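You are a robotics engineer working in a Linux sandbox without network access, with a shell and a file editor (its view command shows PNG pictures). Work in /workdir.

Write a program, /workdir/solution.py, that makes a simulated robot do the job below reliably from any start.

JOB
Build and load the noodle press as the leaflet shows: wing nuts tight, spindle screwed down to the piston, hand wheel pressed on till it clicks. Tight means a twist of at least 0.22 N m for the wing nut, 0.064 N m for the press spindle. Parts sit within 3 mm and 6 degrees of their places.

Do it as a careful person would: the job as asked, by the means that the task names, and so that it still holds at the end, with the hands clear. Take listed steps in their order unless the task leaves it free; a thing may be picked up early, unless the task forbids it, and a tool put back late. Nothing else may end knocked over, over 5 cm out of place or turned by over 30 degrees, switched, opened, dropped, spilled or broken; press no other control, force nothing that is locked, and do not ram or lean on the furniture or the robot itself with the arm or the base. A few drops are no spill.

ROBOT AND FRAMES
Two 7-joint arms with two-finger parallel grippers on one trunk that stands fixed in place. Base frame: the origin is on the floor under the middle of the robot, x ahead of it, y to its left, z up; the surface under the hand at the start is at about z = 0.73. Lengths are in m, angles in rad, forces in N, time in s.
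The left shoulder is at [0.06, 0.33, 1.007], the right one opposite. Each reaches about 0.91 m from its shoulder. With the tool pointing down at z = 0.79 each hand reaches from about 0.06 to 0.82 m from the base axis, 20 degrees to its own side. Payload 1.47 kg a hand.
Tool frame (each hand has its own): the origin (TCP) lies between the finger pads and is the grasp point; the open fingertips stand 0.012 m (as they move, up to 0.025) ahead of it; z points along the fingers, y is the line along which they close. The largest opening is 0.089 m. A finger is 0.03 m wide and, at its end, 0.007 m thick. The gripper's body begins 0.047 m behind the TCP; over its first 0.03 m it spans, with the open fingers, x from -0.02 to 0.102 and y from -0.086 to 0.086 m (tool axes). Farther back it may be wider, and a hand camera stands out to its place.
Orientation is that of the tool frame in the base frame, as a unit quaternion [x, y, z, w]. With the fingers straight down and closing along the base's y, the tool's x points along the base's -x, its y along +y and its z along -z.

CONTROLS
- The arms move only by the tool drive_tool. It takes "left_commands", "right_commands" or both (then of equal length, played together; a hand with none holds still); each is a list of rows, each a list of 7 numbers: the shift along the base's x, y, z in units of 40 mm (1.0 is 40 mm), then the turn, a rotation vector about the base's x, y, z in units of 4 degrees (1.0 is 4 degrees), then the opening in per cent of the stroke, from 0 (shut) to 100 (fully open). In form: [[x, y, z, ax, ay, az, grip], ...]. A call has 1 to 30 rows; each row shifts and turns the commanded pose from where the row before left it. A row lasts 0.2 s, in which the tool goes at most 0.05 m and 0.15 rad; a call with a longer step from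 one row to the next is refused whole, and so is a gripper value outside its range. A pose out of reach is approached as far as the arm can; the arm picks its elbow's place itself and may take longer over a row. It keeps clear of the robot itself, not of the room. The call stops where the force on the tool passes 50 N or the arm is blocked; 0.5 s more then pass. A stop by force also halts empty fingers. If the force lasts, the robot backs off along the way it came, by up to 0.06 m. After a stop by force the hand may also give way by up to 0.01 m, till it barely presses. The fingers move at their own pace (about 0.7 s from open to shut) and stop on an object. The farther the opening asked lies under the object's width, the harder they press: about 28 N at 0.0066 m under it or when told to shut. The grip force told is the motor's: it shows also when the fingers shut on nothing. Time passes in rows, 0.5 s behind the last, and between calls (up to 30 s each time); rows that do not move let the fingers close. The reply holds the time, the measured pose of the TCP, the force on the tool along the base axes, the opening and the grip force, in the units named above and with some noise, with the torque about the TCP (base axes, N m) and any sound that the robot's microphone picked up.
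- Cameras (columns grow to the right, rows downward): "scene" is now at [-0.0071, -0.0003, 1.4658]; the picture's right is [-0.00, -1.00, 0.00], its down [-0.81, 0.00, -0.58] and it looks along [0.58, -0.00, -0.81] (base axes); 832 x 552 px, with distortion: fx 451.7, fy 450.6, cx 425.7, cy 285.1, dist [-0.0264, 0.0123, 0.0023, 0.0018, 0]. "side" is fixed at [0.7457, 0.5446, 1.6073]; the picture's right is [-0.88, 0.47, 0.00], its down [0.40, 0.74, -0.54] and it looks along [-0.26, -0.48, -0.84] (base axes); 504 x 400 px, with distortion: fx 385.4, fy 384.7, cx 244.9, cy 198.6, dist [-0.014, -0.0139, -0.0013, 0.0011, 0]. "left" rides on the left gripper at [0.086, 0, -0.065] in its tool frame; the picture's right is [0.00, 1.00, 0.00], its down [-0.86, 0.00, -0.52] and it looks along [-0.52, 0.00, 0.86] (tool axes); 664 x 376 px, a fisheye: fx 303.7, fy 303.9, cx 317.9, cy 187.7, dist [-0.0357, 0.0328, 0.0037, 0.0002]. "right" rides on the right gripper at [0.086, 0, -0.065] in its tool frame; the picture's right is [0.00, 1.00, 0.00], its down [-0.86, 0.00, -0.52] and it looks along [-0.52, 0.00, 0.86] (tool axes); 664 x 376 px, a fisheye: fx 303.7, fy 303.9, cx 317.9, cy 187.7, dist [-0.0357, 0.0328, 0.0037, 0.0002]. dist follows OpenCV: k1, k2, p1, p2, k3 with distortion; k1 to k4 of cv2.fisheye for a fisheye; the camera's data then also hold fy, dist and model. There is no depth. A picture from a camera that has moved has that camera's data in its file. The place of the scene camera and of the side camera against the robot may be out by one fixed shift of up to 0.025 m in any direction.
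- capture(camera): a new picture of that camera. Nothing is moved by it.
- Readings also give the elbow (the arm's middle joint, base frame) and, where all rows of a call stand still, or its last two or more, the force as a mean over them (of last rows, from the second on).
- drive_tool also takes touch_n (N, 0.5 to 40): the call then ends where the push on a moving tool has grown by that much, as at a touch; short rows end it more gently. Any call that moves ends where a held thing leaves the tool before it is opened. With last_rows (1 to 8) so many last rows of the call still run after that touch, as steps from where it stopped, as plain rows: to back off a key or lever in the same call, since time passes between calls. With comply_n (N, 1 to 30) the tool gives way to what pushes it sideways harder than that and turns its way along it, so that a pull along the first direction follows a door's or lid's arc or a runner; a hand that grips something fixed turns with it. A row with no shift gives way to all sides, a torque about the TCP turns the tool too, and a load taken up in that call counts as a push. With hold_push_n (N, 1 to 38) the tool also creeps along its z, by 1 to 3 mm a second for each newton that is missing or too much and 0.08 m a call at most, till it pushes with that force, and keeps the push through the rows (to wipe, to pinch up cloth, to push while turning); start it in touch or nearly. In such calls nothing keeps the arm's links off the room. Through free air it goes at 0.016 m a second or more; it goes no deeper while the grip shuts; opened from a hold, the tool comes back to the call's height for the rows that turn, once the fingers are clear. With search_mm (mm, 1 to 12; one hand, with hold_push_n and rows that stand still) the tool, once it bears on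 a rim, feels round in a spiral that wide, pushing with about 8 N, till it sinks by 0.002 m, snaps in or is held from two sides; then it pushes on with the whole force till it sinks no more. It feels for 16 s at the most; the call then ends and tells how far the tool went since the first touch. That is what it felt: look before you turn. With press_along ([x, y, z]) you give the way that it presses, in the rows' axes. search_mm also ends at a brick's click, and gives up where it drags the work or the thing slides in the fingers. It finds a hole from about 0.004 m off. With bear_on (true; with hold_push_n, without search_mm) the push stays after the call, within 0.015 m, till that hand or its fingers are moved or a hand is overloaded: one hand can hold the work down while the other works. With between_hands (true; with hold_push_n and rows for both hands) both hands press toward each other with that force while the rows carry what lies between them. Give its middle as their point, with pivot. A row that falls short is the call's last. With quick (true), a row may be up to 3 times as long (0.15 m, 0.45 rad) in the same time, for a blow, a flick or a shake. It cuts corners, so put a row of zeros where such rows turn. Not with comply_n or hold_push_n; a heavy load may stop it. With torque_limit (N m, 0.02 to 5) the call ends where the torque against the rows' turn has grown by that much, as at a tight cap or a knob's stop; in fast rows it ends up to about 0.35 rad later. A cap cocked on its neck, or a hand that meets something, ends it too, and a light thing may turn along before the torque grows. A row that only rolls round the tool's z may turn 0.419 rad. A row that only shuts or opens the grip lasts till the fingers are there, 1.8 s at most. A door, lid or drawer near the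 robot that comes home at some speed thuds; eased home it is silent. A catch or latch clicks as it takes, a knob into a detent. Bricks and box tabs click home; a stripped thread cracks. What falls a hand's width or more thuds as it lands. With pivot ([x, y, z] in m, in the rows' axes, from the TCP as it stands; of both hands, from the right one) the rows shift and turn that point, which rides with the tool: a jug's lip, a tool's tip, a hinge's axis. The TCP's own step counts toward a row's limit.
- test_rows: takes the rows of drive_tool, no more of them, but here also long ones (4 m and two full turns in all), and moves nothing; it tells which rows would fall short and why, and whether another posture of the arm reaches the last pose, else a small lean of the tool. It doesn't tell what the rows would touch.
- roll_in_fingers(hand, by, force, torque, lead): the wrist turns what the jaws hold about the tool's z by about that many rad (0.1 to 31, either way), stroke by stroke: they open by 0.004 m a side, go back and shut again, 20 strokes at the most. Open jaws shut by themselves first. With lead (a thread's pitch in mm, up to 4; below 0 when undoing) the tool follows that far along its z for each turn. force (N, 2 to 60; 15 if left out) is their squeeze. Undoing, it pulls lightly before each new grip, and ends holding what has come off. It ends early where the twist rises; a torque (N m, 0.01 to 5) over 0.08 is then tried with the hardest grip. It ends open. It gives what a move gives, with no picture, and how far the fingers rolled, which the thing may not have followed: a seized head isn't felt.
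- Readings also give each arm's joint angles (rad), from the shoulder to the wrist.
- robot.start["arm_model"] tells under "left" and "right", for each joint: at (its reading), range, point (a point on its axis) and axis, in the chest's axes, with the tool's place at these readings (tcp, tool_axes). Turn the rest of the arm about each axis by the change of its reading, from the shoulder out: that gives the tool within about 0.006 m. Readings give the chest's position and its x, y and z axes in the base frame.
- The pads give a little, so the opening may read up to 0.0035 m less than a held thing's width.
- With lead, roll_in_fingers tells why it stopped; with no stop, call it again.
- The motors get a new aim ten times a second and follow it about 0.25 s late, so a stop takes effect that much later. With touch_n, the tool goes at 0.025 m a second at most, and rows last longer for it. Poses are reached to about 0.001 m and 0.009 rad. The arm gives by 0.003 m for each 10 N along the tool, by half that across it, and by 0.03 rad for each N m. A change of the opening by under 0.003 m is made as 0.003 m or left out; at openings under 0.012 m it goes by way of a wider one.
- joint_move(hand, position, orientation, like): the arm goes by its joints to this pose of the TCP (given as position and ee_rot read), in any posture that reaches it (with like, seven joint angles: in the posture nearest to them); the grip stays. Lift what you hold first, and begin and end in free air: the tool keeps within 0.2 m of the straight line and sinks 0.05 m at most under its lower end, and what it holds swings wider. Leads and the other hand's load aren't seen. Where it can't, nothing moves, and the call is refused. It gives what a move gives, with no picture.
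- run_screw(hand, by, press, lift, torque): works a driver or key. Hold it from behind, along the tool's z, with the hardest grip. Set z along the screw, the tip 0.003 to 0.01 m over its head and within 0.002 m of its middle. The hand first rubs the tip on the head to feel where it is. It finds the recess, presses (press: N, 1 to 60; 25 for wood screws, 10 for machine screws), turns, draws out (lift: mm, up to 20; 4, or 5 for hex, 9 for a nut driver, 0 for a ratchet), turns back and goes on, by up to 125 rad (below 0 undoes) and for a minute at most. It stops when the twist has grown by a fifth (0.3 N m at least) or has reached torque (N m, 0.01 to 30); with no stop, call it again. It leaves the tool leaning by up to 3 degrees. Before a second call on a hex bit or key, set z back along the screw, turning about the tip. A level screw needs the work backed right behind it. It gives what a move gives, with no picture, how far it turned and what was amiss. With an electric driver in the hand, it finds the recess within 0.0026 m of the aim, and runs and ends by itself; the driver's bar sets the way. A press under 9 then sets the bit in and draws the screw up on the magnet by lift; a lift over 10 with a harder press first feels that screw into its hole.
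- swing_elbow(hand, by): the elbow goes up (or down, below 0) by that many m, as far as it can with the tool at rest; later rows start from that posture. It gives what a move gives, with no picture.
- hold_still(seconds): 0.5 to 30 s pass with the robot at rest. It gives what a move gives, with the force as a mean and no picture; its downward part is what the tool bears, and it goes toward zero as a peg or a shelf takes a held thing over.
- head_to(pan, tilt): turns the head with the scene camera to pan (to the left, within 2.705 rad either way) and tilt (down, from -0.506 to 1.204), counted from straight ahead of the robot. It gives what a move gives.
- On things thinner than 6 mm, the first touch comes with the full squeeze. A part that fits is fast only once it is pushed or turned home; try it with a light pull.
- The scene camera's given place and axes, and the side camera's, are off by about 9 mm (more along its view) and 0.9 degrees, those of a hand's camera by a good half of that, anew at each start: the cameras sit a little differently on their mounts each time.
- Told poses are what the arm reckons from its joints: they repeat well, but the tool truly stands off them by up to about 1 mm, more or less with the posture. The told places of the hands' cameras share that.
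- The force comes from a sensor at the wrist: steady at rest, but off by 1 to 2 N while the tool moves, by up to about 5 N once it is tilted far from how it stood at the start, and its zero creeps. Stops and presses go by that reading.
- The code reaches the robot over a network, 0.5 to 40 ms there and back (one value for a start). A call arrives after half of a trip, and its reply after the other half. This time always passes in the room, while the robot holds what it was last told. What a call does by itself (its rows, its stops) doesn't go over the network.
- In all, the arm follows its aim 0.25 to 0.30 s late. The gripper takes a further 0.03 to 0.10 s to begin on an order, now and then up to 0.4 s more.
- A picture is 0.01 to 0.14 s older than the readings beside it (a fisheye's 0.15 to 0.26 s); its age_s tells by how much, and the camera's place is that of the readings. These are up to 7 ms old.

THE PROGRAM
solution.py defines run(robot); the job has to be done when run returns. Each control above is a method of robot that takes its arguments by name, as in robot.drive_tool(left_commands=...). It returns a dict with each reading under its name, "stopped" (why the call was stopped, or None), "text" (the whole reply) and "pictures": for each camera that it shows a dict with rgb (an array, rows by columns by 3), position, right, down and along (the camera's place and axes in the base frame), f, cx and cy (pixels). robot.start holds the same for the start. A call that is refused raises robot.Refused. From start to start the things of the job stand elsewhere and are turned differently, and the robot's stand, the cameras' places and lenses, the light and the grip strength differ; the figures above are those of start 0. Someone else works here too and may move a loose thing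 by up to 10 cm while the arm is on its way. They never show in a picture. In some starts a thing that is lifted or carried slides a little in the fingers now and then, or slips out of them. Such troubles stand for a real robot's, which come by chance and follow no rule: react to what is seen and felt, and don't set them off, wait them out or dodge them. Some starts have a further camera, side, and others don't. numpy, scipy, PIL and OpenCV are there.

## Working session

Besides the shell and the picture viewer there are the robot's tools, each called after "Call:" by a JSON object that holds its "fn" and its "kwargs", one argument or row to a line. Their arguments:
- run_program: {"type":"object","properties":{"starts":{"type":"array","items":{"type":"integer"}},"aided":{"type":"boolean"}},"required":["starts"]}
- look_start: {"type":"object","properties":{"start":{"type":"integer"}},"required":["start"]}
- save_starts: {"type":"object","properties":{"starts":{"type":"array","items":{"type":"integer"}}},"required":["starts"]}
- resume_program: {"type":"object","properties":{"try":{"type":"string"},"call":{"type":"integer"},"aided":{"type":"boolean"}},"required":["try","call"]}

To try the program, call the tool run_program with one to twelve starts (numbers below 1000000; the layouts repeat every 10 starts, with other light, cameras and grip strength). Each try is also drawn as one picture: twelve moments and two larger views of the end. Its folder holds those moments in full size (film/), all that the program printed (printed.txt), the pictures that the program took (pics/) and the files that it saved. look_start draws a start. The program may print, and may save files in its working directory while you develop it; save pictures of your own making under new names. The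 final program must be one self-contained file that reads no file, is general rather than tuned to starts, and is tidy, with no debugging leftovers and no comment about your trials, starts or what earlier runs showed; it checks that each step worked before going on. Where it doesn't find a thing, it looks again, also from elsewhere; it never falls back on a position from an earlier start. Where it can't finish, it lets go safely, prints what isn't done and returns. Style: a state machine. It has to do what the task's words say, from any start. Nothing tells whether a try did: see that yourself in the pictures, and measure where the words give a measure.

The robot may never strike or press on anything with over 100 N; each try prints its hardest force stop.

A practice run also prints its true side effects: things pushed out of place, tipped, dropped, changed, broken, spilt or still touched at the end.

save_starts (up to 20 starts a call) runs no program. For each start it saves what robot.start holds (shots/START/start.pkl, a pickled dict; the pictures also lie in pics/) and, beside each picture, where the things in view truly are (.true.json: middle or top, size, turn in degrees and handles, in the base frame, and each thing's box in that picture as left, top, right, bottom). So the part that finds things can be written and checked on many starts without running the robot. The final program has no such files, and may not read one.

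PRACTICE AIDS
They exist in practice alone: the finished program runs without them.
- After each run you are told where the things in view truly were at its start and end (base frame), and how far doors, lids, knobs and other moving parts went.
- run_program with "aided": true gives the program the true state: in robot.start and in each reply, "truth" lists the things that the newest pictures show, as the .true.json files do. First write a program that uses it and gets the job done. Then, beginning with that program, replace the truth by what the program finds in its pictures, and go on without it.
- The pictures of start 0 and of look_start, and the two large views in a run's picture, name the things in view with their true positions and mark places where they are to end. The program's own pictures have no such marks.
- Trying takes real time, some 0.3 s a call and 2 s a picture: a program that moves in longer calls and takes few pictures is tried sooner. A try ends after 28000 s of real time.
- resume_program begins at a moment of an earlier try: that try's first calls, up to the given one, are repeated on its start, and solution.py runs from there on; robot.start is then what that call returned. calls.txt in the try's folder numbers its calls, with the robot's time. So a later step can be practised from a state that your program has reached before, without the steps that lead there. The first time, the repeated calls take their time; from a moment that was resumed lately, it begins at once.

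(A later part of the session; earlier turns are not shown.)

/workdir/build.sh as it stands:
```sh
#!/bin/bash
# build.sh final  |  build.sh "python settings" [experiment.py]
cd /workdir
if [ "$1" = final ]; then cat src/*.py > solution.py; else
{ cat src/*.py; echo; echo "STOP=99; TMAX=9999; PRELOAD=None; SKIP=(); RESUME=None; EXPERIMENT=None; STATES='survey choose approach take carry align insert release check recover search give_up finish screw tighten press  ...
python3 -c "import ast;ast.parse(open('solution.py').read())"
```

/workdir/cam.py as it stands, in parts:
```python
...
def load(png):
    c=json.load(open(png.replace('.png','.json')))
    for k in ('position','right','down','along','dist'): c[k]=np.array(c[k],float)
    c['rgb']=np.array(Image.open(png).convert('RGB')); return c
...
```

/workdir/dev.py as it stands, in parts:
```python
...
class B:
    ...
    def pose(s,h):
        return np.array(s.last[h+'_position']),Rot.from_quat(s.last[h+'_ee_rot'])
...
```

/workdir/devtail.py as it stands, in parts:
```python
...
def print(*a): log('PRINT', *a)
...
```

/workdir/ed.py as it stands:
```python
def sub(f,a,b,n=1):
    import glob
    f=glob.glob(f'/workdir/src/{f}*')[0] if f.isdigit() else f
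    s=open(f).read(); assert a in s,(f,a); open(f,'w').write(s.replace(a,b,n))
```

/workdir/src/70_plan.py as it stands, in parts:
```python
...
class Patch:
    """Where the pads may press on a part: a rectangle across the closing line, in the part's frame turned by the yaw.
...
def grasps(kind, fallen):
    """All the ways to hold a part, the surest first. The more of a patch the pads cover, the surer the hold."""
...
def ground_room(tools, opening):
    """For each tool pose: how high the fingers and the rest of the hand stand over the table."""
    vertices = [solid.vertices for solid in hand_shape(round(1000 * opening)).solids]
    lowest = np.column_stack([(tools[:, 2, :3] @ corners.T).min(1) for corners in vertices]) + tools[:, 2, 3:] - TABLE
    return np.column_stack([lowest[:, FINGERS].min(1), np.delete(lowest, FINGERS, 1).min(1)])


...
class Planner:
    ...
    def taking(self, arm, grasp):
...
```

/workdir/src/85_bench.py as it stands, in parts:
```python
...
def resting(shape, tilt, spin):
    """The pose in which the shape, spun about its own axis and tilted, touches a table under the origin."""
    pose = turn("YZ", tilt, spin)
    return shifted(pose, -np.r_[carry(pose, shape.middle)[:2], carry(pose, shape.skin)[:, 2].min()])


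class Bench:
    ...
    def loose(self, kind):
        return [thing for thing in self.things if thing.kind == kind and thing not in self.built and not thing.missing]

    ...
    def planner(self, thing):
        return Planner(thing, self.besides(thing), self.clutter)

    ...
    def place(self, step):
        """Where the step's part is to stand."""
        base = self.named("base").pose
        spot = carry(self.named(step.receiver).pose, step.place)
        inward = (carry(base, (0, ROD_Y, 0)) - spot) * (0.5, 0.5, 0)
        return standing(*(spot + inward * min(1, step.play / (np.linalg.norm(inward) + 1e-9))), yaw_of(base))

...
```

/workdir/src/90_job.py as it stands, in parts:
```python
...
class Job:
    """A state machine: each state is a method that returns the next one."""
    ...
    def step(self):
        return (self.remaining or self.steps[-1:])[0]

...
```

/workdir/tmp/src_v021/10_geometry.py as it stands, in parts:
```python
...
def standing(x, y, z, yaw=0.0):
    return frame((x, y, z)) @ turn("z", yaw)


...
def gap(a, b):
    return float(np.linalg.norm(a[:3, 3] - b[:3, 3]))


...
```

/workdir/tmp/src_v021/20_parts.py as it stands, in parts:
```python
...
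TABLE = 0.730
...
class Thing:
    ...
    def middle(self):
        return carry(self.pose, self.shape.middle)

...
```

```bash
cd /workdir && cat vis.py | head -40; cat > t21.py <<'E'
from vis import *
np.set_printoptions(precision=1,suppress=True)
class R:
    start=pickle.load(open('shots/0/start.pkl','rb')); start.setdefault('text',''); Refused=KeyError
i=0
d=pickle.load(open(f'tmp/pre_{i}.pkl','rb')); J=Job(R); B=J.bench; B.things=[Thing(k,p) for k,p in d['things']]; B.clutter=d['clutter']
while J.step.kind!='wing nut':
    st=J.step; th=min(B.loose(st.kind),key=lambda t:gap(t.pose,B.place(st))); th.pose=B.place(st); B.built.append(th)
th=B.loose('wing nut')[0]
th.pose=standing(*th.middle[:2],TABLE,float(sys.argv[1]))@resting(th.shape,125,90)
print(th.middle, th.pose[:3,:3].round(2).tolist())
P=B.planner(th)
gs=grasps('wing nut',True)
print(len(gs))
import collections
tab=collections.defaultdict(list)
for g in gs:
    z=g.pose[:3,2]; 
    if g.width<0.03: continue
    if abs(g.pose[0,1])<0.99: continue
    lean=round(np.degrees(np.arctan2(z[1],-z[2])))
    tools=P.poses@g.pose
    gr=ground_room(tools,g.width)
    sw=np.degrees(np.arccos(-tools[:,2,2]))
    k=sw.argmin()
    tab[lean].append((round(sw[k]),round(gr[k,0]*1e3,1),round(gr[k,1]*1e3),round(g.cost,1),[round(P.taking(a,g).cost,1) for a in J.arms]))
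for l in sorted(tab): print(l,len(tab[l]),sorted(tab[l],key=lambda t:-t[1])[:3])
E
export OMP_NUM_THREADS=1 OPENBLAS_NUM_THREADS=1; python3 t21.py 0
```

```text
import glob,pickle,json,time,sys
from PIL import Image
exec(''.join(open(f).read() for f in sorted(glob.glob('/workdir/src/*.py'))))
def mkview(c,mount=np.eye(4)):
    h=c['cam']; r=c['read']
    return View(c,frame(r[h+'_position'],Rotation.from_quat(r[h+'_ee_rot']).as_matrix()),r[h+'_width'],mount)
def crop(view,shape,pose,size=330,others=(),held=False,minhalf=0,more=()):
    px=view.project(carry(pose,shape.skin)); c=(px.min(0)+px.max(0))/2; half=max(minhalf,(px.max(0)-px.min(0)).max()/2*1.2+4)
    s=size/2/half; M=np.array([[-s,0,size/2+s*c[0]],[0,-s,size/2+s*c[1]]])
    im=cv2.warpAffine((255*(view.rgb/255)**0.75).astype(np.uint8),M,(size,size),flags=cv2.INTER_CUBIC)
    for (sh,po,he),col in zip([(shape,pose,held)]+list(more),[(0,255,255),(255,0,255),(0,255,0)]*9):
        e=Edges(view,sh,po,others,0,he)
        for p in e.pixels@M[:,:2].T+M[:,2]: cv2.circle(im,(int(p[0]*16),int(p[1]*16)),14,col,-1,cv2.LINE_AA,4)
    return im
def sheet(ims,n,f='/workdir/tmp/a.png'):
    ims=list(ims)
    while len(ims)%n: ims.append(ims[0]*0)
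    Image.fromarray(np.vstack([np.hstack(ims[k:k+n]) for k in range(0,len(ims),n)])).save(f)
def label(im,t):
    cv2.putText(im,t,(3,14),cv2.FONT_HERSHEY_SIMPLEX,0.45,(255,255,255),3); cv2.putText(im,t,(3,14),cv2.FONT_HERSHEY_SIMPLEX,0.45,(200,0,0),1); return im
TN={'noodle press base':'base','noodle bowl':'bowl','bamboo sieve':'sieve','ring yoke':'yoke','press bridge':'bridge','red seal':'seal','brass barrel':'barrel','rice dough':'dough','wooden piston':'piston'}
def truth(i):
    T={}
    for f in glob.glob(f'/workdir/shots/{i}/pics/*.true.json'):
        for t in json.load(open(f))['things']: T[(t['name'],tuple(t['centre']))]=t
    return [(TN.get(t['name'],t['name']),standing(*t['centre'][:2],t['foot_top_z'][0],t['yaw'])) for t in T.values()]
def survey(i):
    M=pickle.load(open('/workdir/tmp/mounts.pkl','rb'))
    return [mkview(c,M[i,c['cam']]) for c in pickle.load(open(f'/workdir/runs/005_start{i}/pics.pkl','rb'))[1:]]
def looks(run):
    d=pickle.load(open(f'/workdir/runs/{run}/dev.pkl','rb')); out={}
    fs=[f for f in sorted(glob.glob(f'/workdir/runs/{run}/pics/*.json'),key=lambda f:int(f.split('/')[-1].split('_')[0])) if 'true' not in f and f.endswith(('left.json','right.json'))]
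    fs=[f for f in fs if not f.split('/')[-1].startswith('000_')][-len(d['looks']):]
    for L,f in zip(d['looks'],fs): L['file']=f; L['pic']=json.load(open(f)); out[L['n']]=L
    return out
def lever(k,arm):
    r=pickle.load(open(f'/workdir/shots/{k}/start.pkl','rb')); p=r['pictures'][arm]
    return frame((np.array(p['position'])-r[arm+'_position'])@camera_axes(p))
def lview(L,mount=None):
    p=dict(L['pic']); p['rgb']=np.array(Image.open(L['file'][:-4]+'png').convert('RGB'))
[ 0.5 -0.2  0.7] [[0.0, 0.57, 0.82], [1.0, 0.0, -0.0], [-0.0, 0.82, -0.57]]
4038
-180 20 [(55, np.float64(2.1), -16, np.float64(2.3), [inf, inf]), (55, np.float64(0.9), -17, np.float64(2.0), [inf, inf]), (55, np.float64(-0.2), -18, np.float64(1.7), [inf, inf])]
-172 20 [(48, np.float64(2.4), 0, np.float64(2.3), [inf, inf]), (48, np.float64(1.3), -1, np.float64(2.0), [inf, inf]), (48, np.float64(0.1), -2, np.float64(1.7), [inf, inf])]
-165 20 [(40, np.float64(2.8), 16, np.float64(2.3), [np.float64(2.0), np.float64(3.2)]), (40, np.float64(1.6), 15, np.float64(2.0), [inf, inf]), (40, np.float64(0.5), 14, np.float64(1.7), [inf, inf])]
-158 20 [(32, np.float64(3.2), 32, np.float64(2.3), [np.float64(0.4), np.float64(1.8)]), (32, np.float64(2.1), 31, np.float64(2.0), [np.float64(0.4), np.float64(1.8)]), (32, np.float64(1.1), 30, np.float64(2.2), [inf, inf])]
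-150 15 [(25, np.float64(2.5), 41, np.float64(2.2), [np.float64(0.4), np.float64(1.9)]), (25, np.float64(1.4), 39, np.float64(2.2), [np.float64(0.4), np.float64(1.9)]), (25, np.float64(0.8), 39, np.float64(1.9), [inf, inf])]
-142 12 [(18, np.float64(1.8), 42, np.float64(1.9), [np.float64(0.3), inf]), (18, np.float64(0.7), 41, np.float64(1.7), [inf, inf]), (18, np.float64(-0.3), 40, np.float64(1.8), [inf, inf])]
-135 12 [(10, np.float64(2.8), 44, np.float64(1.9), [np.float64(0.3), inf]), (10, np.float64(1.7), 43, np.float64(1.7), [np.float64(0.3), inf]), (10, np.float64(1.6), 43, np.float64(1.8), [np.float64(0.3), inf])]
-128 12 [(2, np.float64(3.9), 46, np.float64(2.0), [np.float64(0.3), inf]), (2, np.float64(3.6), 46, np.float64(1.9), [np.float64(0.3), inf]), (2, np.float64(3.3), 45, np.float64(2.0), [np.float64(0.3), inf])]
-120 33 [(5, np.float64(0.1), 42, np.float64(1.5), [inf, inf]), (5, np.float64(-0.5), 41, np.float64(1.0), [inf, inf]), (5, np.float64(-0.7), 41, np.float64(2.0), [inf, inf])]
-112 33 [(13, np.float64(-0.7), 40, np.float64(1.7), [inf, inf]), (13, np.float64(-1.0), 40, np.float64(2.0), [inf, inf]), (13, np.float64(-1.9), 39, np.float64(1.4), [inf, inf])]
-105 33 [(20, np.float64(-1.2), 38, np.float64(2.1), [inf, inf]), (20, np.float64(-1.4), 38, np.float64(1.7), [inf, inf]), (20, np.float64(-2.4), 37, np.float64(1.8), [inf, inf])]
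-98 33 [(28, np.float64(-1.3), 36, np.float64(2.1), [inf, inf]), (28, np.float64(-2.0), 35, np.float64(1.7), [inf, inf]), (28, np.float64(-2.4), 35, np.float64(1.8), [inf, inf])]
-90 33 [(35, np.float64(-1.2), 33, np.float64(2.1), [inf, inf]), (35, np.float64(-2.3), 32, np.float64(1.7), [inf, inf]), (35, np.float64(-2.3), 32, np.float64(1.8), [inf, inf])]
-82 33 [(43, np.float64(-0.9), 30, np.float64(2.1), [inf, inf]), (43, np.float64(-2.1), 29, np.float64(1.8), [inf, inf]), (43, np.float64(-2.5), 28, np.float64(1.7), [inf, inf])]
-75 33 [(50, np.float64(-0.5), 26, np.float64(2.1), [inf, inf]), (50, np.float64(-1.7), 25, np.float64(1.8), [inf, inf]), (50, np.float64(-2.5), 25, np.float64(1.7), [inf, inf])]
-68 33 [(58, np.float64(-0.0), 23, np.float64(2.0), [inf, inf]), (58, np.float64(-1.2), 21, np.float64(1.8), [inf, inf]), (58, np.float64(-2.2), 20, np.float64(1.7), [inf, inf])]
-60 33 [(65, np.float64(0.7), 9, np.float64(2.0), [inf, inf]), (65, np.float64(-0.5), 8, np.float64(1.8), [inf, inf]), (65, np.float64(-1.6), 6, np.float64(1.5), [inf, inf])]
-53 12 [(72, np.float64(1.2), -6, np.float64(1.9), [inf, inf]), (72, np.float64(0.0), -8, np.float64(1.9), [inf, inf]), (72, np.float64(-1.1), -9, np.float64(2.0), [inf, inf])]
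-45 12 [(80, np.float64(0.9), -22, np.float64(1.6), [inf, inf]), (80, np.float64(-0.2), -23, np.float64(1.7), [inf, inf]), (80, np.float64(-1.4), -24, np.float64(1.9), [inf, inf])]
-38 12 [(88, np.float64(0.2), -37, np.float64(1.4), [inf, inf]), (88, np.float64(-1.0), -38, np.float64(1.7), [inf, inf]), (88, np.float64(-2.1), -40, np.float64(1.9), [inf, inf])]
-30 15 [(95, np.float64(-0.1), -52, np.float64(2.2), [inf, inf]), (95, np.float64(-1.2), -53, np.float64(2.2), [inf, inf]), (95, np.float64(-2.4), -54, np.float64(2.2), [inf, inf])]
-22 20 [(103, np.float64(-5.8), -72, np.float64(1.8), [inf, inf]), (103, np.float64(-7.0), -73, np.float64(1.8), [inf, inf]), (103, np.float64(-8.1), -74, np.float64(2.0), [inf, inf])]
-15 20 [(110, np.float64(-11.3), -90, np.float64(1.5), [inf, inf]), (110, np.float64(-12.4), -91, np.float64(1.7), [inf, inf]), (110, np.float64(-13.6), -92, np.float64(2.0), [inf, inf])]
-7 20 [(118, np.float64(-16.4), -106, np.float64(1.5), [inf, inf]), (118, np.float64(-17.6), -108, np.float64(1.7), [inf, inf]), (118, np.float64(-18.7), -109, np.float64(2.0), [inf, inf])]
0 20 [(125, np.float64(-21.1), -125, np.float64(1.5), [inf, inf]), (125, np.float64(-22.2), -126, np.float64(1.7), [inf, inf]), (125, np.float64(-23.4), -127, np.float64(2.0), [inf, inf])]
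7 20 [(118, np.float64(-16.4), -133, np.float64(1.5), [inf, inf]), (118, np.float64(-17.6), -135, np.float64(1.7), [inf, inf]), (118, np.float64(-18.7), -136, np.float64(2.0), [inf, inf])]
15 20 [(110, np.float64(-11.3), -125, np.float64(1.5), [inf, inf]), (110, np.float64(-12.4), -127, np.float64(1.7), [inf, inf]), (110, np.float64(-13.6), -128, np.float64(2.0), [inf, inf])]
22 20 [(103, np.float64(-5.8), -115, np.float64(1.8), [inf, inf]), (103, np.float64(-7.0), -116, np.float64(1.8), [inf, inf]), (103, np.float64(-8.1), -117, np.float64(2.0), [inf, inf])]
30 15 [(95, np.float64(-0.1), -103, np.float64(2.2), [inf, inf]), (95, np.float64(-1.2), -104, np.float64(2.2), [inf, inf]), (95, np.float64(-2.4), -105, np.float64(2.2), [inf, inf])]
38 12 [(88, np.float64(0.2), -92, np.float64(1.4), [inf, inf]), (88, np.float64(-1.0), -93, np.float64(1.7), [inf, inf]), (88, np.float64(-2.1), -94, np.float64(1.9), [inf, inf])]
45 12 [(80, np.float64(0.9), -76, np.float64(1.6), [inf, inf]), (80, np.float64(-0.2), -77, np.float64(1.7), [inf, inf]), (80, np.float64(-1.4), -78, np.float64(1.9), [inf, inf])]
53 12 [(72, np.float64(1.2), -59, np.float64(1.9), [inf, inf]), (72, np.float64(0.0), -60, np.float64(1.9), [inf, inf]), (72, np.float64(-1.1), -61, np.float64(2.0), [inf, inf])]
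60 33 [(65, np.float64(0.7), -41, np.float64(2.0), [inf, inf]), (65, np.float64(-0.5), -42, np.float64(1.8), [inf, inf]), (65, np.float64(-1.6), -43, np.float64(1.5), [inf, inf])]
68 33 [(58, np.float64(-0.0), -23, np.float64(2.0), [inf, inf]), (58, np.float64(-1.2), -24, np.float64(1.8), [inf, inf]), (58, np.float64(-2.2), -25, np.float64(1.7), [inf, inf])]
75 33 [(50, np.float64(-0.5), -8, np.float64(2.1), [inf, inf]), (50, np.float64(-1.7), -9, np.float64(1.8), [inf, inf]), (50, np.float64(-2.5), -10, np.float64(1.7), [inf, inf])]
82 33 [(43, np.float64(-0.9), 7, np.float64(2.1), [inf, inf]), (43, np.float64(-2.1), 6, np.float64(1.8), [inf, inf]), (43, np.float64(-2.5), 6, np.float64(1.7), [inf, inf])]
90 33 [(35, np.float64(-1.2), 23, np.float64(2.1), [inf, inf]), (35, np.float64(-2.3), 21, np.float64(1.7), [inf, inf]), (35, np.float64(-2.3), 21, np.float64(1.8), [inf, inf])]
98 33 [(28, np.float64(-1.3), 36, np.float64(2.1), [inf, inf]), (28, np.float64(-2.0), 35, np.float64(1.7), [inf, inf]), (28, np.float64(-2.4), 35, np.float64(1.8), [inf, inf])]
105 33 [(20, np.float64(-1.2), 38, np.float64(2.1), [inf, inf]), (20, np.float64(-1.4), 38, np.float64(1.7), [inf, inf]), (20, np.float64(-2.4), 37, np.float64(1.8), [inf, inf])]
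112 33 [(13, np.float64(-0.7), 40, np.float64(1.7), [inf, inf]), (13, np.float64(-1.0), 40, np.float64(2.0), [inf, inf]), (13, np.float64(-1.9), 39, np.float64(1.4), [inf, inf])]
120 33 [(5, np.float64(0.1), 42, np.float64(1.5), [inf, inf]), (5, np.float64(-0.5), 41, np.float64(1.0), [inf, inf]), (5, np.float64(-0.7), 41, np.float64(2.0), [inf, inf])]
128 12 [(2, np.float64(3.9), 46, np.float64(2.0), [np.float64(0.2), np.float64(0.0)]), (2, np.float64(3.6), 46, np.float64(1.9), [np.float64(0.2), np.float64(0.0)]), (2, np.float64(3.3), 45, np.float64(2.0), [np.float64(0.2), np.float64(0.0)])]
135 12 [(10, np.float64(2.8), 44, np.float64(1.9), [np.float64(0.2), np.float64(0.1)]), (10, np.float64(1.7), 43, np.float64(1.7), [np.float64(0.2), np.float64(0.1)]), (10, np.float64(1.6), 43, np.float64(1.8), [np.float64(0.2), np.float64(0.2)])]
142 12 [(18, np.float64(1.8), 42, np.float64(1.9), [np.float64(0.2), np.float64(1.1)]), (18, np.float64(0.7), 41, np.float64(1.7), [inf, inf]), (18, np.float64(-0.3), 40, np.float64(1.8), [inf, inf])]
150 15 [(25, np.float64(2.5), 41, np.float64(2.2), [np.float64(0.3), np.float64(1.7)]), (25, np.float64(1.4), 39, np.float64(2.2), [np.float64(0.3), np.float64(1.7)]), (25, np.float64(0.8), 39, np.float64(1.9), [inf, inf])]
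158 20 [(32, np.float64(3.2), 39, np.float64(2.3), [np.float64(0.4), np.float64(1.7)]), (32, np.float64(2.1), 37, np.float64(2.0), [np.float64(0.4), np.float64(1.7)]), (32, np.float64(1.1), 36, np.float64(2.2), [inf, inf])]
165 20 [(40, np.float64(2.8), 35, np.float64(2.3), [np.float64(0.5), np.float64(1.6)]), (40, np.float64(1.6), 34, np.float64(2.0), [np.float64(0.5), np.float64(1.6)]), (40, np.float64(0.5), 33, np.float64(1.7), [inf, inf])]
172 20 [(48, np.float64(2.4), 31, np.float64(2.3), [np.float64(0.6), np.float64(1.6)]), (48, np.float64(1.3), 30, np.float64(2.0), [np.float64(0.6), np.float64(1.6)]), (48, np.float64(0.1), 28, np.float64(1.7), [inf, inf])]
180 20 [(55, np.float64(2.1), 26, np.float64(2.3), [np.float64(0.8), np.float64(1.7)]), (55, np.float64(0.9), 25, np.float64(2.0), [inf, inf]), (55, np.float64(-0.2), 24, np.float64(1.7), [inf, inf])]
```

```bash
cd /workdir && cat > /tmp/e1.py <<'E'
from ed import sub
sub('70','''    The pads must cover the least height of it. A soft part has an opening of its own to shut to."""''','''    The pads must cover the least height of it; from the side, the fingertips reach past it by the depth.
    A soft part has an opening of its own to shut to."""''')
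sub('70','''    least: float = 0.0045
''','''    least: float = 0.0045
    depth: float = 0.008
''')
sub('70','deeper = min(0.008, 0.4 * patch.width)','deeper = min(patch.depth, 0.4 * patch.width)')
sub('70','''    "wing nut": [Patch(0.018, (0.0015, 0.010), least=0.003), *[Patch(0.041, (0.009, 0.021), yaw=yaw, cost=0.5, rough=True) for yaw in (75, 90, 105)]],''',
'''    "wing nut": [Patch(0.018, (0.0015, 0.010), least=0.003),
                 *[Patch(0.041, (0.009, 0.021), yaw=yaw, cost=0.5, depth=0.004, rough=True) for yaw in (80, 90, 100)]],''')
sub('85','TILTS = np.array([0, 20, 40, 60, 75, 90])','TILTS = np.array([0, 20, 35, 60, 75, 90])')
E
PYTHONPATH=$PYTHONPATH:/workdir python3 /tmp/e1.py; export OMP_NUM_THREADS=1 OPENBLAS_NUM_THREADS=1; (python3 t20.py 0 1 2 3 4 "wing nut" &  python3 t20.py 5 6 7 8 9 "wing nut"; wait) | sort -s -k1,1
```

```text
0 wing nut   tilt 125->20 S r 4.3 (2.1 1.0 1.2) w41 lean -0 tip [ 0.  3. -0.] drop 14 | sw42 r-15 s0.574 b0.97 | sw62 r97 s0.377 b0.92 3s
0 wing nut   tilt 20->0 S r 1.3 (1.2 0.0 0.1) w41 lean -3 tip [0. 0. 9.] drop 0 | sw6 r53 s0.389 b0.69 | sw15 r64 s0.355 b0.55 0s
0 wing nut   tilt 0->0 F r 1.2 (1.2 0.0 0.0) w18 lean -0 tip [0. 0. 2.] drop 0 | sw0 r-24 s0.389 b0.67 | sw0 r-5 s0.436 b0.93 0s
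1 wing nut   tilt 125->35 S r 3.5 (1.7 0.5 1.3) w41 lean -180 tip [0. 5. 3.] drop 14 | sw27 r27 s0.461 b0.97 | sw62 r-122 s0.359 b0.97 4s
1 wing nut   tilt 35->0 S r 1.7 (1.2 0.2 0.2) w41 lean 3 tip [0. 0. 9.] drop 0 | sw20 r-61 s0.275 b0.67 | sw15 r101 s0.273 b0.64 0s
1 wing nut   tilt 0->0 F l 1.4 (1.2 0.2 0.0) w18 lean -0 tip [0. 0. 2.] drop 0 | sw0 r74 s0.520 b0.83 | sw0 r-4 s0.530 b0.97 0s
2 wing nut   tilt 125->35 S r 3.3 (1.7 0.3 1.3) w41 lean -180 tip [0. 5. 3.] drop 14 | sw27 r66 s0.477 b0.91 | sw62 r-118 s0.351 b0.96 5s
2 wing nut   tilt 35->0 S r 1.6 (1.2 0.2 0.2) w41 lean 3 tip [0. 0. 9.] drop 0 | sw20 r-57 s0.296 b0.71 | sw15 r-97 s0.284 b0.63 0s
2 wing nut   tilt 0->0 F l 1.3 (1.2 0.1 0.0) w18 lean -0 tip [0. 0. 2.] drop 0 | sw0 r87 s0.459 b0.76 | sw0 r2 s0.539 b0.97 0s
3 wing nut   tilt 125->20 S r 3.6 (2.0 0.9 0.6) w41 lean 0 tip [ 0.  2. -1.] drop 10 | sw65 r-104 s0.535 b0.99 | sw40 r-84 s0.406 b0.81 2s
3 wing nut   tilt 20->0 S r 1.3 (1.2 0.0 0.0) w41 lean -3 tip [0. 0. 9.] drop 0 | sw6 r62 s0.412 b0.71 | sw15 r56 s0.376 b0.54 0s
3 wing nut   tilt 0->0 F l 1.2 (1.2 0.1 0.0) w18 lean -0 tip [0. 0. 2.] drop 0 | sw0 r44 s0.514 b0.82 | sw0 r3 s0.353 b0.92 0s
4 wing nut   tilt 125->60 S r 4.9 (1.5 2.2 1.1) w41 lean -180 tip [0. 7. 9.] drop 10 | sw5 r132 s0.440 b0.69 | sw60 r-49 s0.382 b0.57 9s
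4 wing nut   tilt 0->0 F r 1.5 (1.2 0.3 0.0) w18 lean -0 tip [0. 0. 2.] drop 0 | sw0 r-139 s0.262 b0.55 | sw0 r4 s0.497 b0.96 0s
5 wing nut   tilt 125->20 S l 3.5 (2.0 0.9 0.6) w41 lean 0 tip [ 0.  2. -1.] drop 10 | sw65 r57 s0.341 b0.68 | sw40 r86 s0.428 b0.82 4s
5 wing nut   tilt 20->0 S l 1.3 (1.2 0.0 0.0) w41 lean 3 tip [0. 0. 9.] drop 0 | sw6 r-61 s0.439 b0.74 | sw15 r47 s0.395 b0.53 0s
5 wing nut   tilt 0->0 F r 1.3 (1.2 0.1 0.0) w18 lean -0 tip [0. 0. 2.] drop 0 | sw0 r49 s0.515 b0.83 | sw0 r-1 s0.338 b0.92 0s
6 wing nut   tilt 125->20 S l 3.8 (2.1 0.4 1.2) w41 lean -0 tip [ 0.  3. -0.] drop 14 | sw42 r-70 s0.467 b0.93 | sw62 r-83 s0.374 b0.87 2s
6 wing nut   tilt 20->0 S r 1.3 (1.2 0.0 0.1) w41 lean 3 tip [0. 0. 9.] drop 0 | sw6 r29 s0.337 b0.60 | sw15 r-85 s0.349 b0.68 0s
6 wing nut   tilt 0->0 F l 1.2 (1.2 0.1 0.0) w18 lean -0 tip [0. 0. 2.] drop 0 | sw0 r-85 s0.434 b0.73 | sw0 r-3 s0.530 b0.97 0s
7 wing nut   tilt 125->20 S r 3.9 (2.0 1.2 0.6) w41 lean 0 tip [ 0.  2. -1.] drop 10 | sw65 r90 s0.377 b0.92 | sw40 r67 s0.361 b0.87 2s
7 wing nut   tilt 20->0 S r 1.4 (1.2 0.1 0.1) w41 lean -0 tip [0. 0. 9.] drop 0 | sw20 r-66 s0.333 b0.72 | sw0 r-4 s0.320 b0.62 0s
7 wing nut   tilt 0->0 F l 1.3 (1.2 0.1 0.0) w18 lean -0 tip [0. 0. 2.] drop 0 | sw0 r-21 s0.508 b0.82 | sw0 r-5 s0.482 b0.95 0s
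8 wing nut   tilt 125->35 S r 3.6 (1.7 0.5 1.3) w41 lean -180 tip [0. 5. 3.] drop 14 | sw27 r-65 s0.620 b1.00 | sw62 r-126 s0.327 b0.97 4s
8 wing nut   tilt 35->0 S r 1.8 (1.2 0.3 0.3) w41 lean 3 tip [0. 0. 9.] drop 0 | sw20 r-59 s0.233 b0.66 | sw15 r103 s0.231 b0.62 0s
8 wing nut   tilt 0->0 F l 1.4 (1.2 0.2 0.0) w18 lean -0 tip [0. 0. 2.] drop 0 | sw0 r78 s0.519 b0.83 | sw0 r7 s0.537 b0.97 0s
9 wing nut   tilt 125->60 S r 2.3 (1.4 0.1 0.9) w41 lean -180 tip [ 0.  3. 15.] drop 3 | sw5 r-32 s0.518 b0.87 | sw60 r-120 s0.372 b0.97 7s
9 wing nut   tilt 60->0 S r 1.8 (1.2 0.3 0.3) w41 lean -0 tip [0. 0. 9.] drop 0 | sw30 r-68 s0.325 b0.80 | sw30 r-108 s0.313 b0.77 0s
9 wing nut   tilt 0->0 F l 1.3 (1.2 0.2 0.0) w18 lean -0 tip [0. 0. 2.] drop 0 | sw0 r86 s0.514 b0.82 | sw0 r-4 s0.529 b0.97 0s
```

```bash
cd /workdir && grep -an "^choose\|^PRINT\|PLAN" runs/021_start38/log.txt | tail -40; ./build.sh "TMAX=900; RESUME=['021_start38']"; ls runs | tail -5
```

```text
494:  PLAN dough F left cost 1.6 (0.2 0.0 1.4) w 0.032 lean -0/-0 tip [ 0.  0. 25.] drop 0.04 | sw0 r-1 s0.482 | sw0 r-1 s0.581 cpu 5.9
534:choose [10] dough #274
535:choose [11] piston #274
536:  PLAN piston F right cost 1.0 (0.3 0.2 0.5) w 0.033 lean -0/-0 tip [0. 0. 6.] drop 0.01 | sw0 r-1 s0.490 | sw0 r6 s0.458 cpu 1.4
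578:choose [11] piston #294
579:choose [12] long pillar #294
580:  PLAN long pillar F right cost 1.1 (0.1 0.0 1.0) w 0.0246 lean -0/-0 tip [ 0.  0. 30.] drop 0.006 | sw0 r-11 s0.403 | sw0 r-3 s0.498 cpu 8.4
622:choose [12] long pillar #315
623:choose [13] long pillar #315
624:  PLAN long pillar F right cost 1.2 (0.1 0.1 1.0) w 0.0246 lean -0/-0 tip [ 0.  0. 30.] drop 0.006 | sw0 r-5 s0.547 | sw0 r1 s0.424 cpu 8.1
667:choose [13] long pillar #337
668:choose [14] bridge #337
669:  PLAN bridge S right cost 2.2 (1.9 0.1 0.2) w 0.032 lean -0/15 tip [ 0.  7. 16.] drop 0.0 | sw15 r-18 s0.604 | sw15 r-5 s0.456 cpu 1.7
705:choose [14] bridge #354
706:  PLAN bridge F left cost 1.4 (1.2 0.0 0.1) w 0.021 lean -0/-0 tip [-34.   0.   3.] drop 0.0 | sw0 r-18 s0.331 | sw0 r-48 s0.568 cpu 0.0
750:choose [14] bridge #377
751:choose [15] wing nut #377
752:  PLAN wing nut F right cost 1.2 (1.2 0.0 0.0) w 0.018 lean -0/-0 tip [0. 0. 2.] drop 0.0 | sw0 r-3 s0.579 | sw0 r-3 s0.515 cpu 0.4
861:choose [15] wing nut #462
862:choose [16] wing nut #462
863:  PLAN wing nut S right cost 2.1 (1.7 0.1 0.3) w 0.018 lean -15/-0 tip [7. 0. 5.] drop 0.0 | sw15 r-6 s0.613 | sw15 r-98 s0.226 cpu 0.1
899:choose [16] wing nut #479
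900:  PLAN wing nut F right cost 1.4 (1.2 0.3 0.0) w 0.018 lean -0/-0 tip [0. 0. 2.] drop 0.0 | sw0 r89 s0.224 | sw0 r1 s0.443 cpu 0.0
919:PRINT wing nut: stopped in row 4 (right hand): the held thing left the tool; the commanded pose is now the measured one
941:choose [16] wing nut #506
942:  PLAN wing nut S left cost 3.0 (1.5 0.3 1.2) w 0.041 lean -180/52 tip [ 0.  0. 19.] drop 0.003 | sw1 r-106 s0.511 | sw67 r-20 s0.375 cpu 0.8
1013:PRINT wing nut: the part is not seen where it was left
1034:choose [16] wing nut #557
1035:  PLAN wing nut S left cost 3.3 (2.0 0.2 1.1) w 0.041 lean -180/52 tip [-0. -4. 23.] drop 0.0 | sw5 r5 s0.531 | sw67 r-20 s0.374 cpu 0.6
1061:PRINT wing nut: stopped in row 3 (left hand): the arm was blocked (forearm on something outside); the commanded pose is now the measured one
1088:PRINT wing nut: the arm fell short
1093:PRINT wing nut: the arm fell short
1098:PRINT wing nut: the arm fell short
1103:PRINT wing nut: the arm fell short
1108:PRINT wing nut: the arm fell short
1113:PRINT wing nut: the arm fell short
1118:PRINT wing nut: the arm fell short
1123:PRINT wing nut: the arm fell short
1128:PRINT wing nut: the arm fell short
1130:PRINT Not done: wing nut, spindle, wheel
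021_start36
021_start37
021_start38
021_start39
022_start38
```

Call:
{"fn": "resume_program", "kwargs": {
  "try": "021_start38",
  "call": 506,
  "aided": true
}}

```text
start 38: the program ran to its end; ended at 1614 s after 269 calls; force stops 0; side effects: none; picture: runs/023_start38/film.png
truly, at the start (base frame, m): noodle press base middle [0.519, -0.115, 0.818], turned -90.0 degrees; noodle bowl middle [0.754, 0.315, 0.744], turned -147.0 degrees; bamboo sieve middle [0.607, 0.205, 0.749], turned -129.0 degrees; short pillar middle [0.396, 0.113, 0.755], turned 63.0 degrees; long pillar middle [0.422, -0.017, 0.765], turned -105.0 degrees; short pillar middle [0.73, 0.217, 0.755], turned 41.0 degrees; long pillar middle [0.461, 0.145, 0.765], turned -150.0 degrees; ring yoke middle [0.668, -0.066, 0.736], turned -96.0 degrees; press bridge middle [0.768, -0.12, 0.74], turned -90.0 degrees; brass die middle [0.381, -0.416, 0.742], turned -147.0 degrees; copper die middle [0.624, -0.37, 0.742], turned -111.0 degrees; black die middle [0.38, -0.284, 0.742], turned -61.0 degrees; red seal middle [0.721, -0.345, 0.756], turned -90.0 degrees; brass barrel middle [0.697, 0.141, 0.755], turned -159.0 degrees; rice dough middle [0.575, 0.117, 0.754], turned -26.0 degrees; wooden piston middle [0.333, 0.166, 0.742], turned 52.0 degrees
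truly, at the end (base frame, m): noodle press base middle [0.519, -0.115, 0.818], turned -90.0 degrees; noodle bowl middle [0.531, -0.114, 0.758], turned 138.0 degrees; bamboo sieve middle [0.531, -0.115, 0.767], turned -152.0 degrees; short pillar middle [0.532, -0.02, 0.769], turned -110.0 degrees; long pillar middle [0.531, -0.02, 0.841], turned -109.0 degrees; short pillar middle [0.532, -0.211, 0.769], turned 67.0 degrees; long pillar middle [0.532, -0.21, 0.841], turned -177.0 degrees; ring yoke middle [0.532, -0.116, 0.8], turned -90.0 degrees; press bridge middle [0.532, -0.115, 0.886], turned -89.0 degrees; brass die middle [0.533, -0.117, 0.806], turned -113.0 degrees; copper die middle [0.486, -0.028, 0.756], turned -140.0 degrees; black die middle [0.487, -0.204, 0.756], turned 44.0 degrees; red seal middle [0.534, -0.117, 0.808], turned 46.0 degrees; brass barrel middle [0.533, -0.116, 0.835], turned 170.0 degrees; rice dough middle [0.534, -0.116, 0.822], turned -49.0 degrees; wooden piston middle [0.533, -0.116, 0.858], turned 18.0 degrees
done 19 t 1613.7 cpu 18 MB 249
```

```bash
cd /workdir && cut -c1-260 runs/023_start38/log.txt | head -120
```

```text
/workdir/runs/023_start38
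choose [16] wing nut #506
  PLAN wing nut S left cost 3.2 (1.9 0.3 1.0) w 0.041 lean -180/68 tip [0. 6. 4.] drop 0.01 | sw15 r-101 s0.499 b0.78 | sw52 r-61 s0.406 b0.66 cpu 9.6
approach [16] wing nut #506
  #507 t1060  r n30  [0.2998, -0.5004, 1.0998] F [0.54, 0.17, -0.71] T [-0.01, 0.02, -0.01] w 0.0884 0.0 q [-13 -37 -15  -9   5] 
  #508 t1061  r n3  [0.2998, -0.5003, 1.0998] F [0.39, 0.11, -0.65] T [-0.01, 0.03, -0.01] w 0.0884 0.1 q [-13 -37 -15  -9   5] 
  #509 t1069  l n30  [0.292, 0.0681, 0.9494] F [-0.2, 0.0, -1.0] T [0.03, -0.06, 0.01] w 0.0624 0.0 q [ 40 -26  12  -3 -64] 
  #510 t1073  l n17  [0.287, -0.206, 0.8257] F [-0.22, -0.17, -0.97] T [0.01, -0.07, 0.01] w 0.0624 0.1 q [ 53  31  22 -34 -79] 
  #511 capture
    fit wing nut 0.54 d [ 1.92  0.47 -0.97] rot [ 0.95 -5.13  2.38] at [0.3136, -0.2024, 0.7425]
take [16] wing nut #511
  #512 t1075  l n5  [0.2906, -0.2062, 0.7995] F [-0.11, -0.18, -0.82] T [0.01, -0.08, 0.0] w 0.0624 0.0 q [ 58  35  18 -41 -70] 
  #513 t1078  l n10 {'touch_n': 3.5} [0.306, -0.204, 0.7571] F [-0.3, -0.3, -0.3] T [0.05, -0.06, 0.02] w 0.0624 0.1 q [ 57  40  16 -43 -69] 
  #514 t1079  l n4  [0.3059, -0.204, 0.7573] F [-0.42, -0.21, -0.48] T [0.05, -0.11, 0.02] w 0.0624 0.0 q [ 57  40  16 -43 -69] 
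  #515 capture
    fit wing nut 0.49 d [-0.14  0.12  0.09] rot [-0.18  2.77  0.06] at [0.3134, -0.2022, 0.7426]
  #516 t1080  l n4  [0.3067, -0.2035, 0.7584] F [-0.27, -0.18, -0.69] T [0.05, -0.1, 0.01] w 0.0624 0.0 q [ 55  40  18 -41 -72] 
  #517 t1082  l n3  [0.3067, -0.2035, 0.7584] F [-0.33, -0.22, -0.78] T [0.04, -0.11, 0.01] w 0.0412 28.0 q [ 55  40  18 -41 -72] 
  #518 capture
    inhand wing nut 0.0015 0.54 d [-0.06  0.17  0.69] rot [ 0.   10.23  0.  ]
carry [16] wing nut #518
  #519 t1084  l n8  [0.3064, -0.2037, 0.7931] F [-0.28, -0.01, -0.94] T [0.03, -0.1, 0.01] w 0.0412 28.1 q [ 54  36  19 -38 -74] 
  #520 t1089  l n25  [0.3357, -0.1785, 0.7857] F [-0.45, -0.47, -1.23] T [-0.05, -0.03, 0.05] w 0.0412 28.2 q [ -9  62  61  -9 -71] 
  #521 capture
align [16] wing nut #521
    inhand wing nut 0.0015 0.48 d [-0.79 -0.14  0.6 ] rot [-0.   -0.37 -0.  ]
    inhand wing nut 0.008 0.48 d [-0.79 -0.14  0.6 ] rot [-0.   -0.37 -0.  ]
insert [16] wing nut #521
  #522 t1091  l n5  [0.3352, -0.1782, 0.7642] F [-0.39, -0.63, -1.05] T [0.0, -0.06, 0.08] w 0.0412 28.1 q [ -8  65  59 -10 -72] 
  #523 t1093  l n6 {'touch_n': 3.5} [0.3358, -0.1787, 0.76] F [-0.6, -0.6, -1.2] T [-0.04, -0.04, 0.07] w 0.0412 27.5 q [ -8  65  59 -10 -73] 
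    height wing nut 10.4 drop 10.0 off [0.03 0.26] calls 2 offset [ 202.94 -145.23   60.03]
release [16] wing nut #523
  #524 t1094  l n3  [0.3358, -0.1787, 0.76] F [-0.55, -0.49, -1.09] T [-0.04, -0.05, 0.09] w 0.05 0.1 q [ -8  65  59 -10 -73] 
  #525 t1097  l n10  [0.3459, -0.1409, 0.7907] F [-0.53, -0.54, -0.97] T [-0.05, -0.05, 0.07] w 0.05 0.2 q [-17  61  63 -11 -72] 
check [16] wing nut #525
  #526 capture
    fit wing nut 0.15 d [ 2.56 -0.26 -1.46] rot [ 5.29  1.91 10.19] at [0.335, -0.191, 0.7467]
    fit wing nut 0.27 d [-1.76  6.09  3.64] rot [10.37  2.31  6.98] at [0.3307, -0.1847, 0.7518]
    fit wing nut 0.13 d [ 0.81  1.29 -2.81] rot [-3.96 -1.93  5.45] at [0.3333, -0.1895, 0.7453]
    fit wing nut 0.16 d [ 1.29  2.37 -0.45] rot [0.28 2.91 2.32] at [0.3337, -0.1884, 0.7477]
    fit wing nut 0.12 d [ 0.26 -0.07 -1.8 ] rot [ 8.16 -4.8   3.06] at [0.3327, -0.1908, 0.7464]
choose [16] wing nut #526
  PLAN wing nut S left cost 2.5 (1.0 0.3 1.2) w 0.041 lean 17/59 tip [-1.  3.  7.] drop 0.01 | sw17 r-19 s0.525 b0.89 | sw60 r-49 s0.387 b0.57 cpu 0.1
approach [16] wing nut #526
  #527 t1103  l n30  [0.3018, 0.4756, 1.0921] F [-0.3, -0.3, -0.8] T [0.07, -0.06, 0.01] w 0.05 0.1 q [-149   52  144  -26   27] 
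  #528 t1105  l n6  [0.3, 0.4988, 1.1014] F [-0.44, -0.17, -0.93] T [0.07, -0.08, 0.02] w 0.05 0.1 q [-151   51  144  -28   29] 
  #529 t1109 joint_move l n0 {'hand': 'left', 'position': [0.3, 0.5, 1.1], 'like': [-0.6162969373960713, -0.6, 0.0, 2.2, 0.0, 1.55, -0.09269816179777246], 'orientation': [0.9659258262890682, 0.2588190451025207, 1.5848095757158822e-17, 5.914589856893348e-17]} [
  #530 t1116  l n30  [0.307, -0.209, 0.8532] F [-0.3, -0.1, -0.7] T [0.04, -0.07, 0.0] w 0.0632 0.0 q [ 35  45  50 -51   8] 
  #531 t1117  l n4  [0.3075, -0.2082, 0.8401] F [-0.34, -0.1, -1.07] T [0.08, -0.1, 0.02] w 0.0632 0.1 q [ 35  45  49 -52   9] 
  #532 capture
    fit wing nut 0.15 d [-1.42 -9.21 -0.95] rot [-17.89   6.99  -3.35] at [0.3293, -0.1939, 0.7508]
  TROUBLE the part is no longer where it was
PRINT wing nut: the part is no longer where it was
recover [16] wing nut #532
  #533 t1118  l n3  [0.3075, -0.2083, 0.8401] F [-0.39, -0.05, -0.93] T [0.04, -0.1, 0.01] w 0.0632 0.1 q [ 35  45  49 -52   9] 
  #534 t1120  l n7  [0.2946, -0.2161, 0.8876] F [-0.2, -0.3, -1.2] T [0.09, -0.08, 0.02] w 0.0632 0.0 q [ 37  43  51 -48   7] 
  #535 t1121 swing_elbow l n0 {'hand': 'left', 'by': 0.4} [0.2949, -0.216, 0.8873] F [-0.5, -0.5, -0.7] T [0.11, -0.11, 0.02] w 0.0632 0.1 q [ 57  33  21 -29  -2]  left hand out of reach, approached as far as the arm can: row 1
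search [16] wing nut #535
  #536 t1128  l n30  [0.2988, 0.4996, 1.0981] F [-0.3, -0.7, -0.8] T [0.12, -0.06, 0.01] w 0.0632 0.1 q [ -1 -40 -22 -14  11] 
  #537 t1129  l n4  [0.2989, 0.4992, 1.098] F [-0.31, -0.44, -0.89] T [0.09, -0.03, 0.01] w 0.0632 0.1 q [ -1 -40 -22 -14  11] 
  #538 t1131 joint_move l n0 {'hand': 'left', 'position': [0.3, 0.5, 1.1], 'like': [-0.6162969373960713, -0.6, 0.0, 2.2, 0.0, 1.55, -0.09269816179777246], 'orientation': [0.9659258262890682, 0.2588190451025207, 1.5848095757158822e-17, 5.914589856893348e-17]} [
  #539 t1134  r n17  [0.3219, -0.2444, 0.9797] F [0.58, 0.35, -0.92] T [0.0, 0.05, -0.01] w 0.0884 0.0 q [-19 -47  29  22  94] 
  #540 capture
  #541 t1138  r n14  [0.3622, -0.2322, 0.9804] F [0.41, -0.11, -0.81] T [0.04, 0.03, -0.01] w 0.0884 0.1 q [-10 -34  23  14  54] 
  #542 capture
  #543 t1141  r n14  [0.3791, -0.1932, 0.9799] F [0.54, -0.03, -0.78] T [0.01, 0.06, -0.02] w 0.0884 0.0 q [  1 -26  19   9  14] 
  #544 capture
  #545 t1145  r n14  [0.3605, -0.1552, 0.9797] F [0.47, 0.02, -0.78] T [0.02, 0.03, 0.0] w 0.0884 0.1 q [ 13 -25  15   7 -27] 
  #546 capture
  #547 t1148  r n15  [0.3203, -0.1457, 0.9798] F [0.45, 0.3, -0.9] T [-0.02, 0.05, -0.02] w 0.0884 0.1 q [ 26 -31   8   5 -71] 
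  #548 capture
  #549 t1152  r n14  [0.2857, -0.1711, 0.9801] F [0.43, 0.01, -0.72] T [-0.01, 0.05, -0.01] w 0.0884 0.0 q [  37  -40   -2   -1 -115] 
  #550 capture
    fit wing nut 0.17 d [ 1.01 -3.36 -8.36] rot [-2.85 15.55 -6.45] at [0.3317, -0.188, 0.7434]
    fit wing nut 0.18 d [  1.94  -4.55 -11.24] rot [-4.06  6.54 -4.94] at [0.3326, -0.1892, 0.7405]
  found [('wing nut', '', [0.33, -0.196, 0.741], 0)] cpu 1.2
choose [16] wing nut #550
  PLAN wing nut F right cost 1.4 (1.2 0.2 0.0) w 0.018 lean -0/-0 tip [0. 0. 2.] drop 0.0 | sw0 r-42 s0.226 b0.53 | sw0 r1 s0.443 b0.94 cpu 0.3
approach [16] wing nut #550
  #551 t1160  r n30  [0.331, -0.1968, 0.8269] F [0.98, 0.08, -1.1] T [-0.01, 0.09, -0.01] w 0.04 0.0 q [ -4 -21  34  19  28] 
  #552 t1161  r n1  [0.3311, -0.1968, 0.827] F [0.63, 0.18, -0.63] T [-0.03, 0.07, 0.0] w 0.04 0.1 q [ -4 -21  34  19  28] 
  #553 capture
    fit wing nut 0.56 d [-0.12 -0.    0.  ] rot [0.   0.   0.21] at [0.3304, -0.1964, 0.73]
take [16] wing nut #553
  #554 t1162  r n5  [0.331, -0.1972, 0.8024] F [0.71, 0.26, -0.99] T [-0.02, 0.06, -0.02] w 0.04 0.0 q [ -6 -16  35  17  29] 
  #555 t1165  r n11 {'touch_n': 3.5} [0.3305, -0.1966, 0.7572] F [0.6, 0.3, -0.5] T [-0.05, 0.08, -0.01] w 0.04 0.0 q [-11  -3  39   6  37] 
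  #556 t1166  r n4  [0.3304, -0.1966, 0.7571] F [0.8, 0.14, -0.51] T [-0.03, 0.1, -0.01] w 0.04 0.0 q [-11  -3  39   6  37] 
  #557 capture
    fit wing nut 0.58 d [ 0.33 -0.65  0.  ] rot [0.   0.   0.06] at [0.3307, -0.1971, 0.73]
  #558 t1168  r n3  [0.3304, -0.1966, 0.7571] F [0.82, 0.14, -0.52] T [-0.03, 0.1, -0.01] w 0.018 27.7 q [-11  -3  39   6  37] 
  #559 capture
    inhand wing nut 0.0015 0.60 d [-0.01 -0.02 -0.25] rot [-0.   -0.07 -0.  ]
carry [16] wing nut #559
  #560 t1170  r n8  [0.3304, -0.1971, 0.792] F [0.48, 0.19, -1.06] T [-0.02, 0.05, -0.01] w 0.018 27.9 q [ -6 -13  36  16  30] 
  #561 t1177  r n30  [0.5582, -0.2268, 0.9819] F [0.58, 0.14, -0.94] T [-0.03, 0.03, -0.01] w 0.018 28.1 q [   1    7   11   -1 -137] 
  #562 t1178  r n3  [0.5581, -0.2269, 0.9819] F [0.37, 0.27, -1.0] T [-0.04, 0.02, -0.01] w 0.018 27.8 q [   1    7   11   -1 -137] 
  #563 capture
  #564 t1180  r n8  [0.5325, -0.2116, 0.967] F [0.58, 0.18, -0.91] T [-0.02, 0.08, -0.02] w 0.018 27.7 q [   3    3   12   -1 -135] 
  #565 capture
align [16] wing nut #565
    inhand wing nut 0.0015 0.31 d [ 0.24  1.22 -1.3 ] rot [-0.    1.82  0.  ]
    inhand wing nut 0.008 0.27 d [-1.    1.   -1.82] rot [-0.  -7.7  0. ]
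    fit base 0.65 d [0.04 0.57 0.  ] rot [ 0.    0.   -0.35] at [0.5189, -0.1151, 0.73]
insert [16] wing nut #565
  #566 t1182  r n5  [0.5324, -0.2102, 0.94] F [0.7, 0.17, -0.97] T [-0.01, 0.06, 0.0] w 0.018 28.0 q [   3    5   12   -1 -135] 
  #567 t1186  r n21 {'touch_n': 3.5} [0.5326, -0.2105, 0.9222] F [0.6, 0.4, -0.4] T [-0.07, 0.08, -0.01] w 0.018 27.6 q [   3    6   12   -2 -135] stopped in row 20 (right hand): the force on the tool changed by as mu
    height wing nut -0.9 drop 0.0 off [-0.03 -0.32] calls 2 offset [0.3  7.1  0.15]
screw [16] wing nut #567
  #568 t1190  r n15 {'torque_limit': 0.15} [0.5323, -0.2103, 0.921] F [0.54, 0.45, -0.85] T [-0.03, 0.01, -0.03] w 0.0176 28.3 q [ 15   6  -1   0 135] 
  #569 t1191  r n3  [0.5323, -0.2104, 0.921] F [0.45, 0.07, -0.41] T [0.0, 0.06, 0.0] w 0.0556 0.0 q [ 15   6  -1   0 135] 
  #570 t1194  r n11  [0.533, -0.21, 0.9177] F [0.44, 0.09, -0.53] T [-0.02, 0.02, 0.0] w 0.0556 0.1 q [  6   7   8  -2 -44] 
  #571 t1196  r n3  [0.5326, -0.2098, 0.9177] F [-0.38, 0.61, -0.17] T [-0.04, 0.08, -0.01] w 0.0176 28.0 q [  6   6   8  -2 -44] 
  #572 t1198  r n11 {'torque_limit': 0.15} [0.5325, -0.2108, 0.9165] F [-1.58, 0.13, 2.5] T [-0.03, 0.07, 0.03] w 0.0168 27.3 q [ 15   7  -1   1 134] 
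  #573 t1200  r n3  [0.5325, -0.2109, 0.9165] F [0.61, 0.22, -0.52] T [-0.02, 0.07, 0.0] w 0.0556 0.1 q [ 15   6  -1   1 134] 
  #574 t1203  r n11  [0.533, -0.2103, 0.9174] F [0.5, 0.03, -0.65] T [-0.02, 0.06, -0.02] w 0.0556 0.1 q [  6   6   8  -2 -44] 
  #575 t1204  r n3  [0.5325, -0.21, 0.9174] F [-0.61, 0.75, -0.45] T [-0.05, 0.12, 0.0] w 0.0168 28.2 q [  6   6   8  -2 -44] 
  #576 t1207  r n11 {'torque_limit': 0.15} [0.5324, -0.2106, 0.9168] F [-0.57, 0.03, 1.67] T [0.0, 0.02, -0.03] w 0.0168 28.1 q [ 15   6  -1   1 134] 
  #577 t1209  r n3  [0.5325, -0.2107, 0.9156] F [0.31, 0.16, -0.22] T [-0.04, 0.05, -0.01] w 0.056 0.0 q [ 15   6  -1   1 134] 
  #578 t1212  r n11  [0.5326, -0.2101, 0.9168] F [0.73, 0.01, -0.39] T [0.01, 0.06, -0.01] w 0.056 0.0 q [  6   7   9  -2 -43] 
  #579 t1213  r n3  [0.5325, -0.21, 0.9168] F [0.58, 0.0, -0.5] T [0.02, 0.06, -0.01] w 0.0168 27.9 q [  6   7   9  -2 -43] 
```

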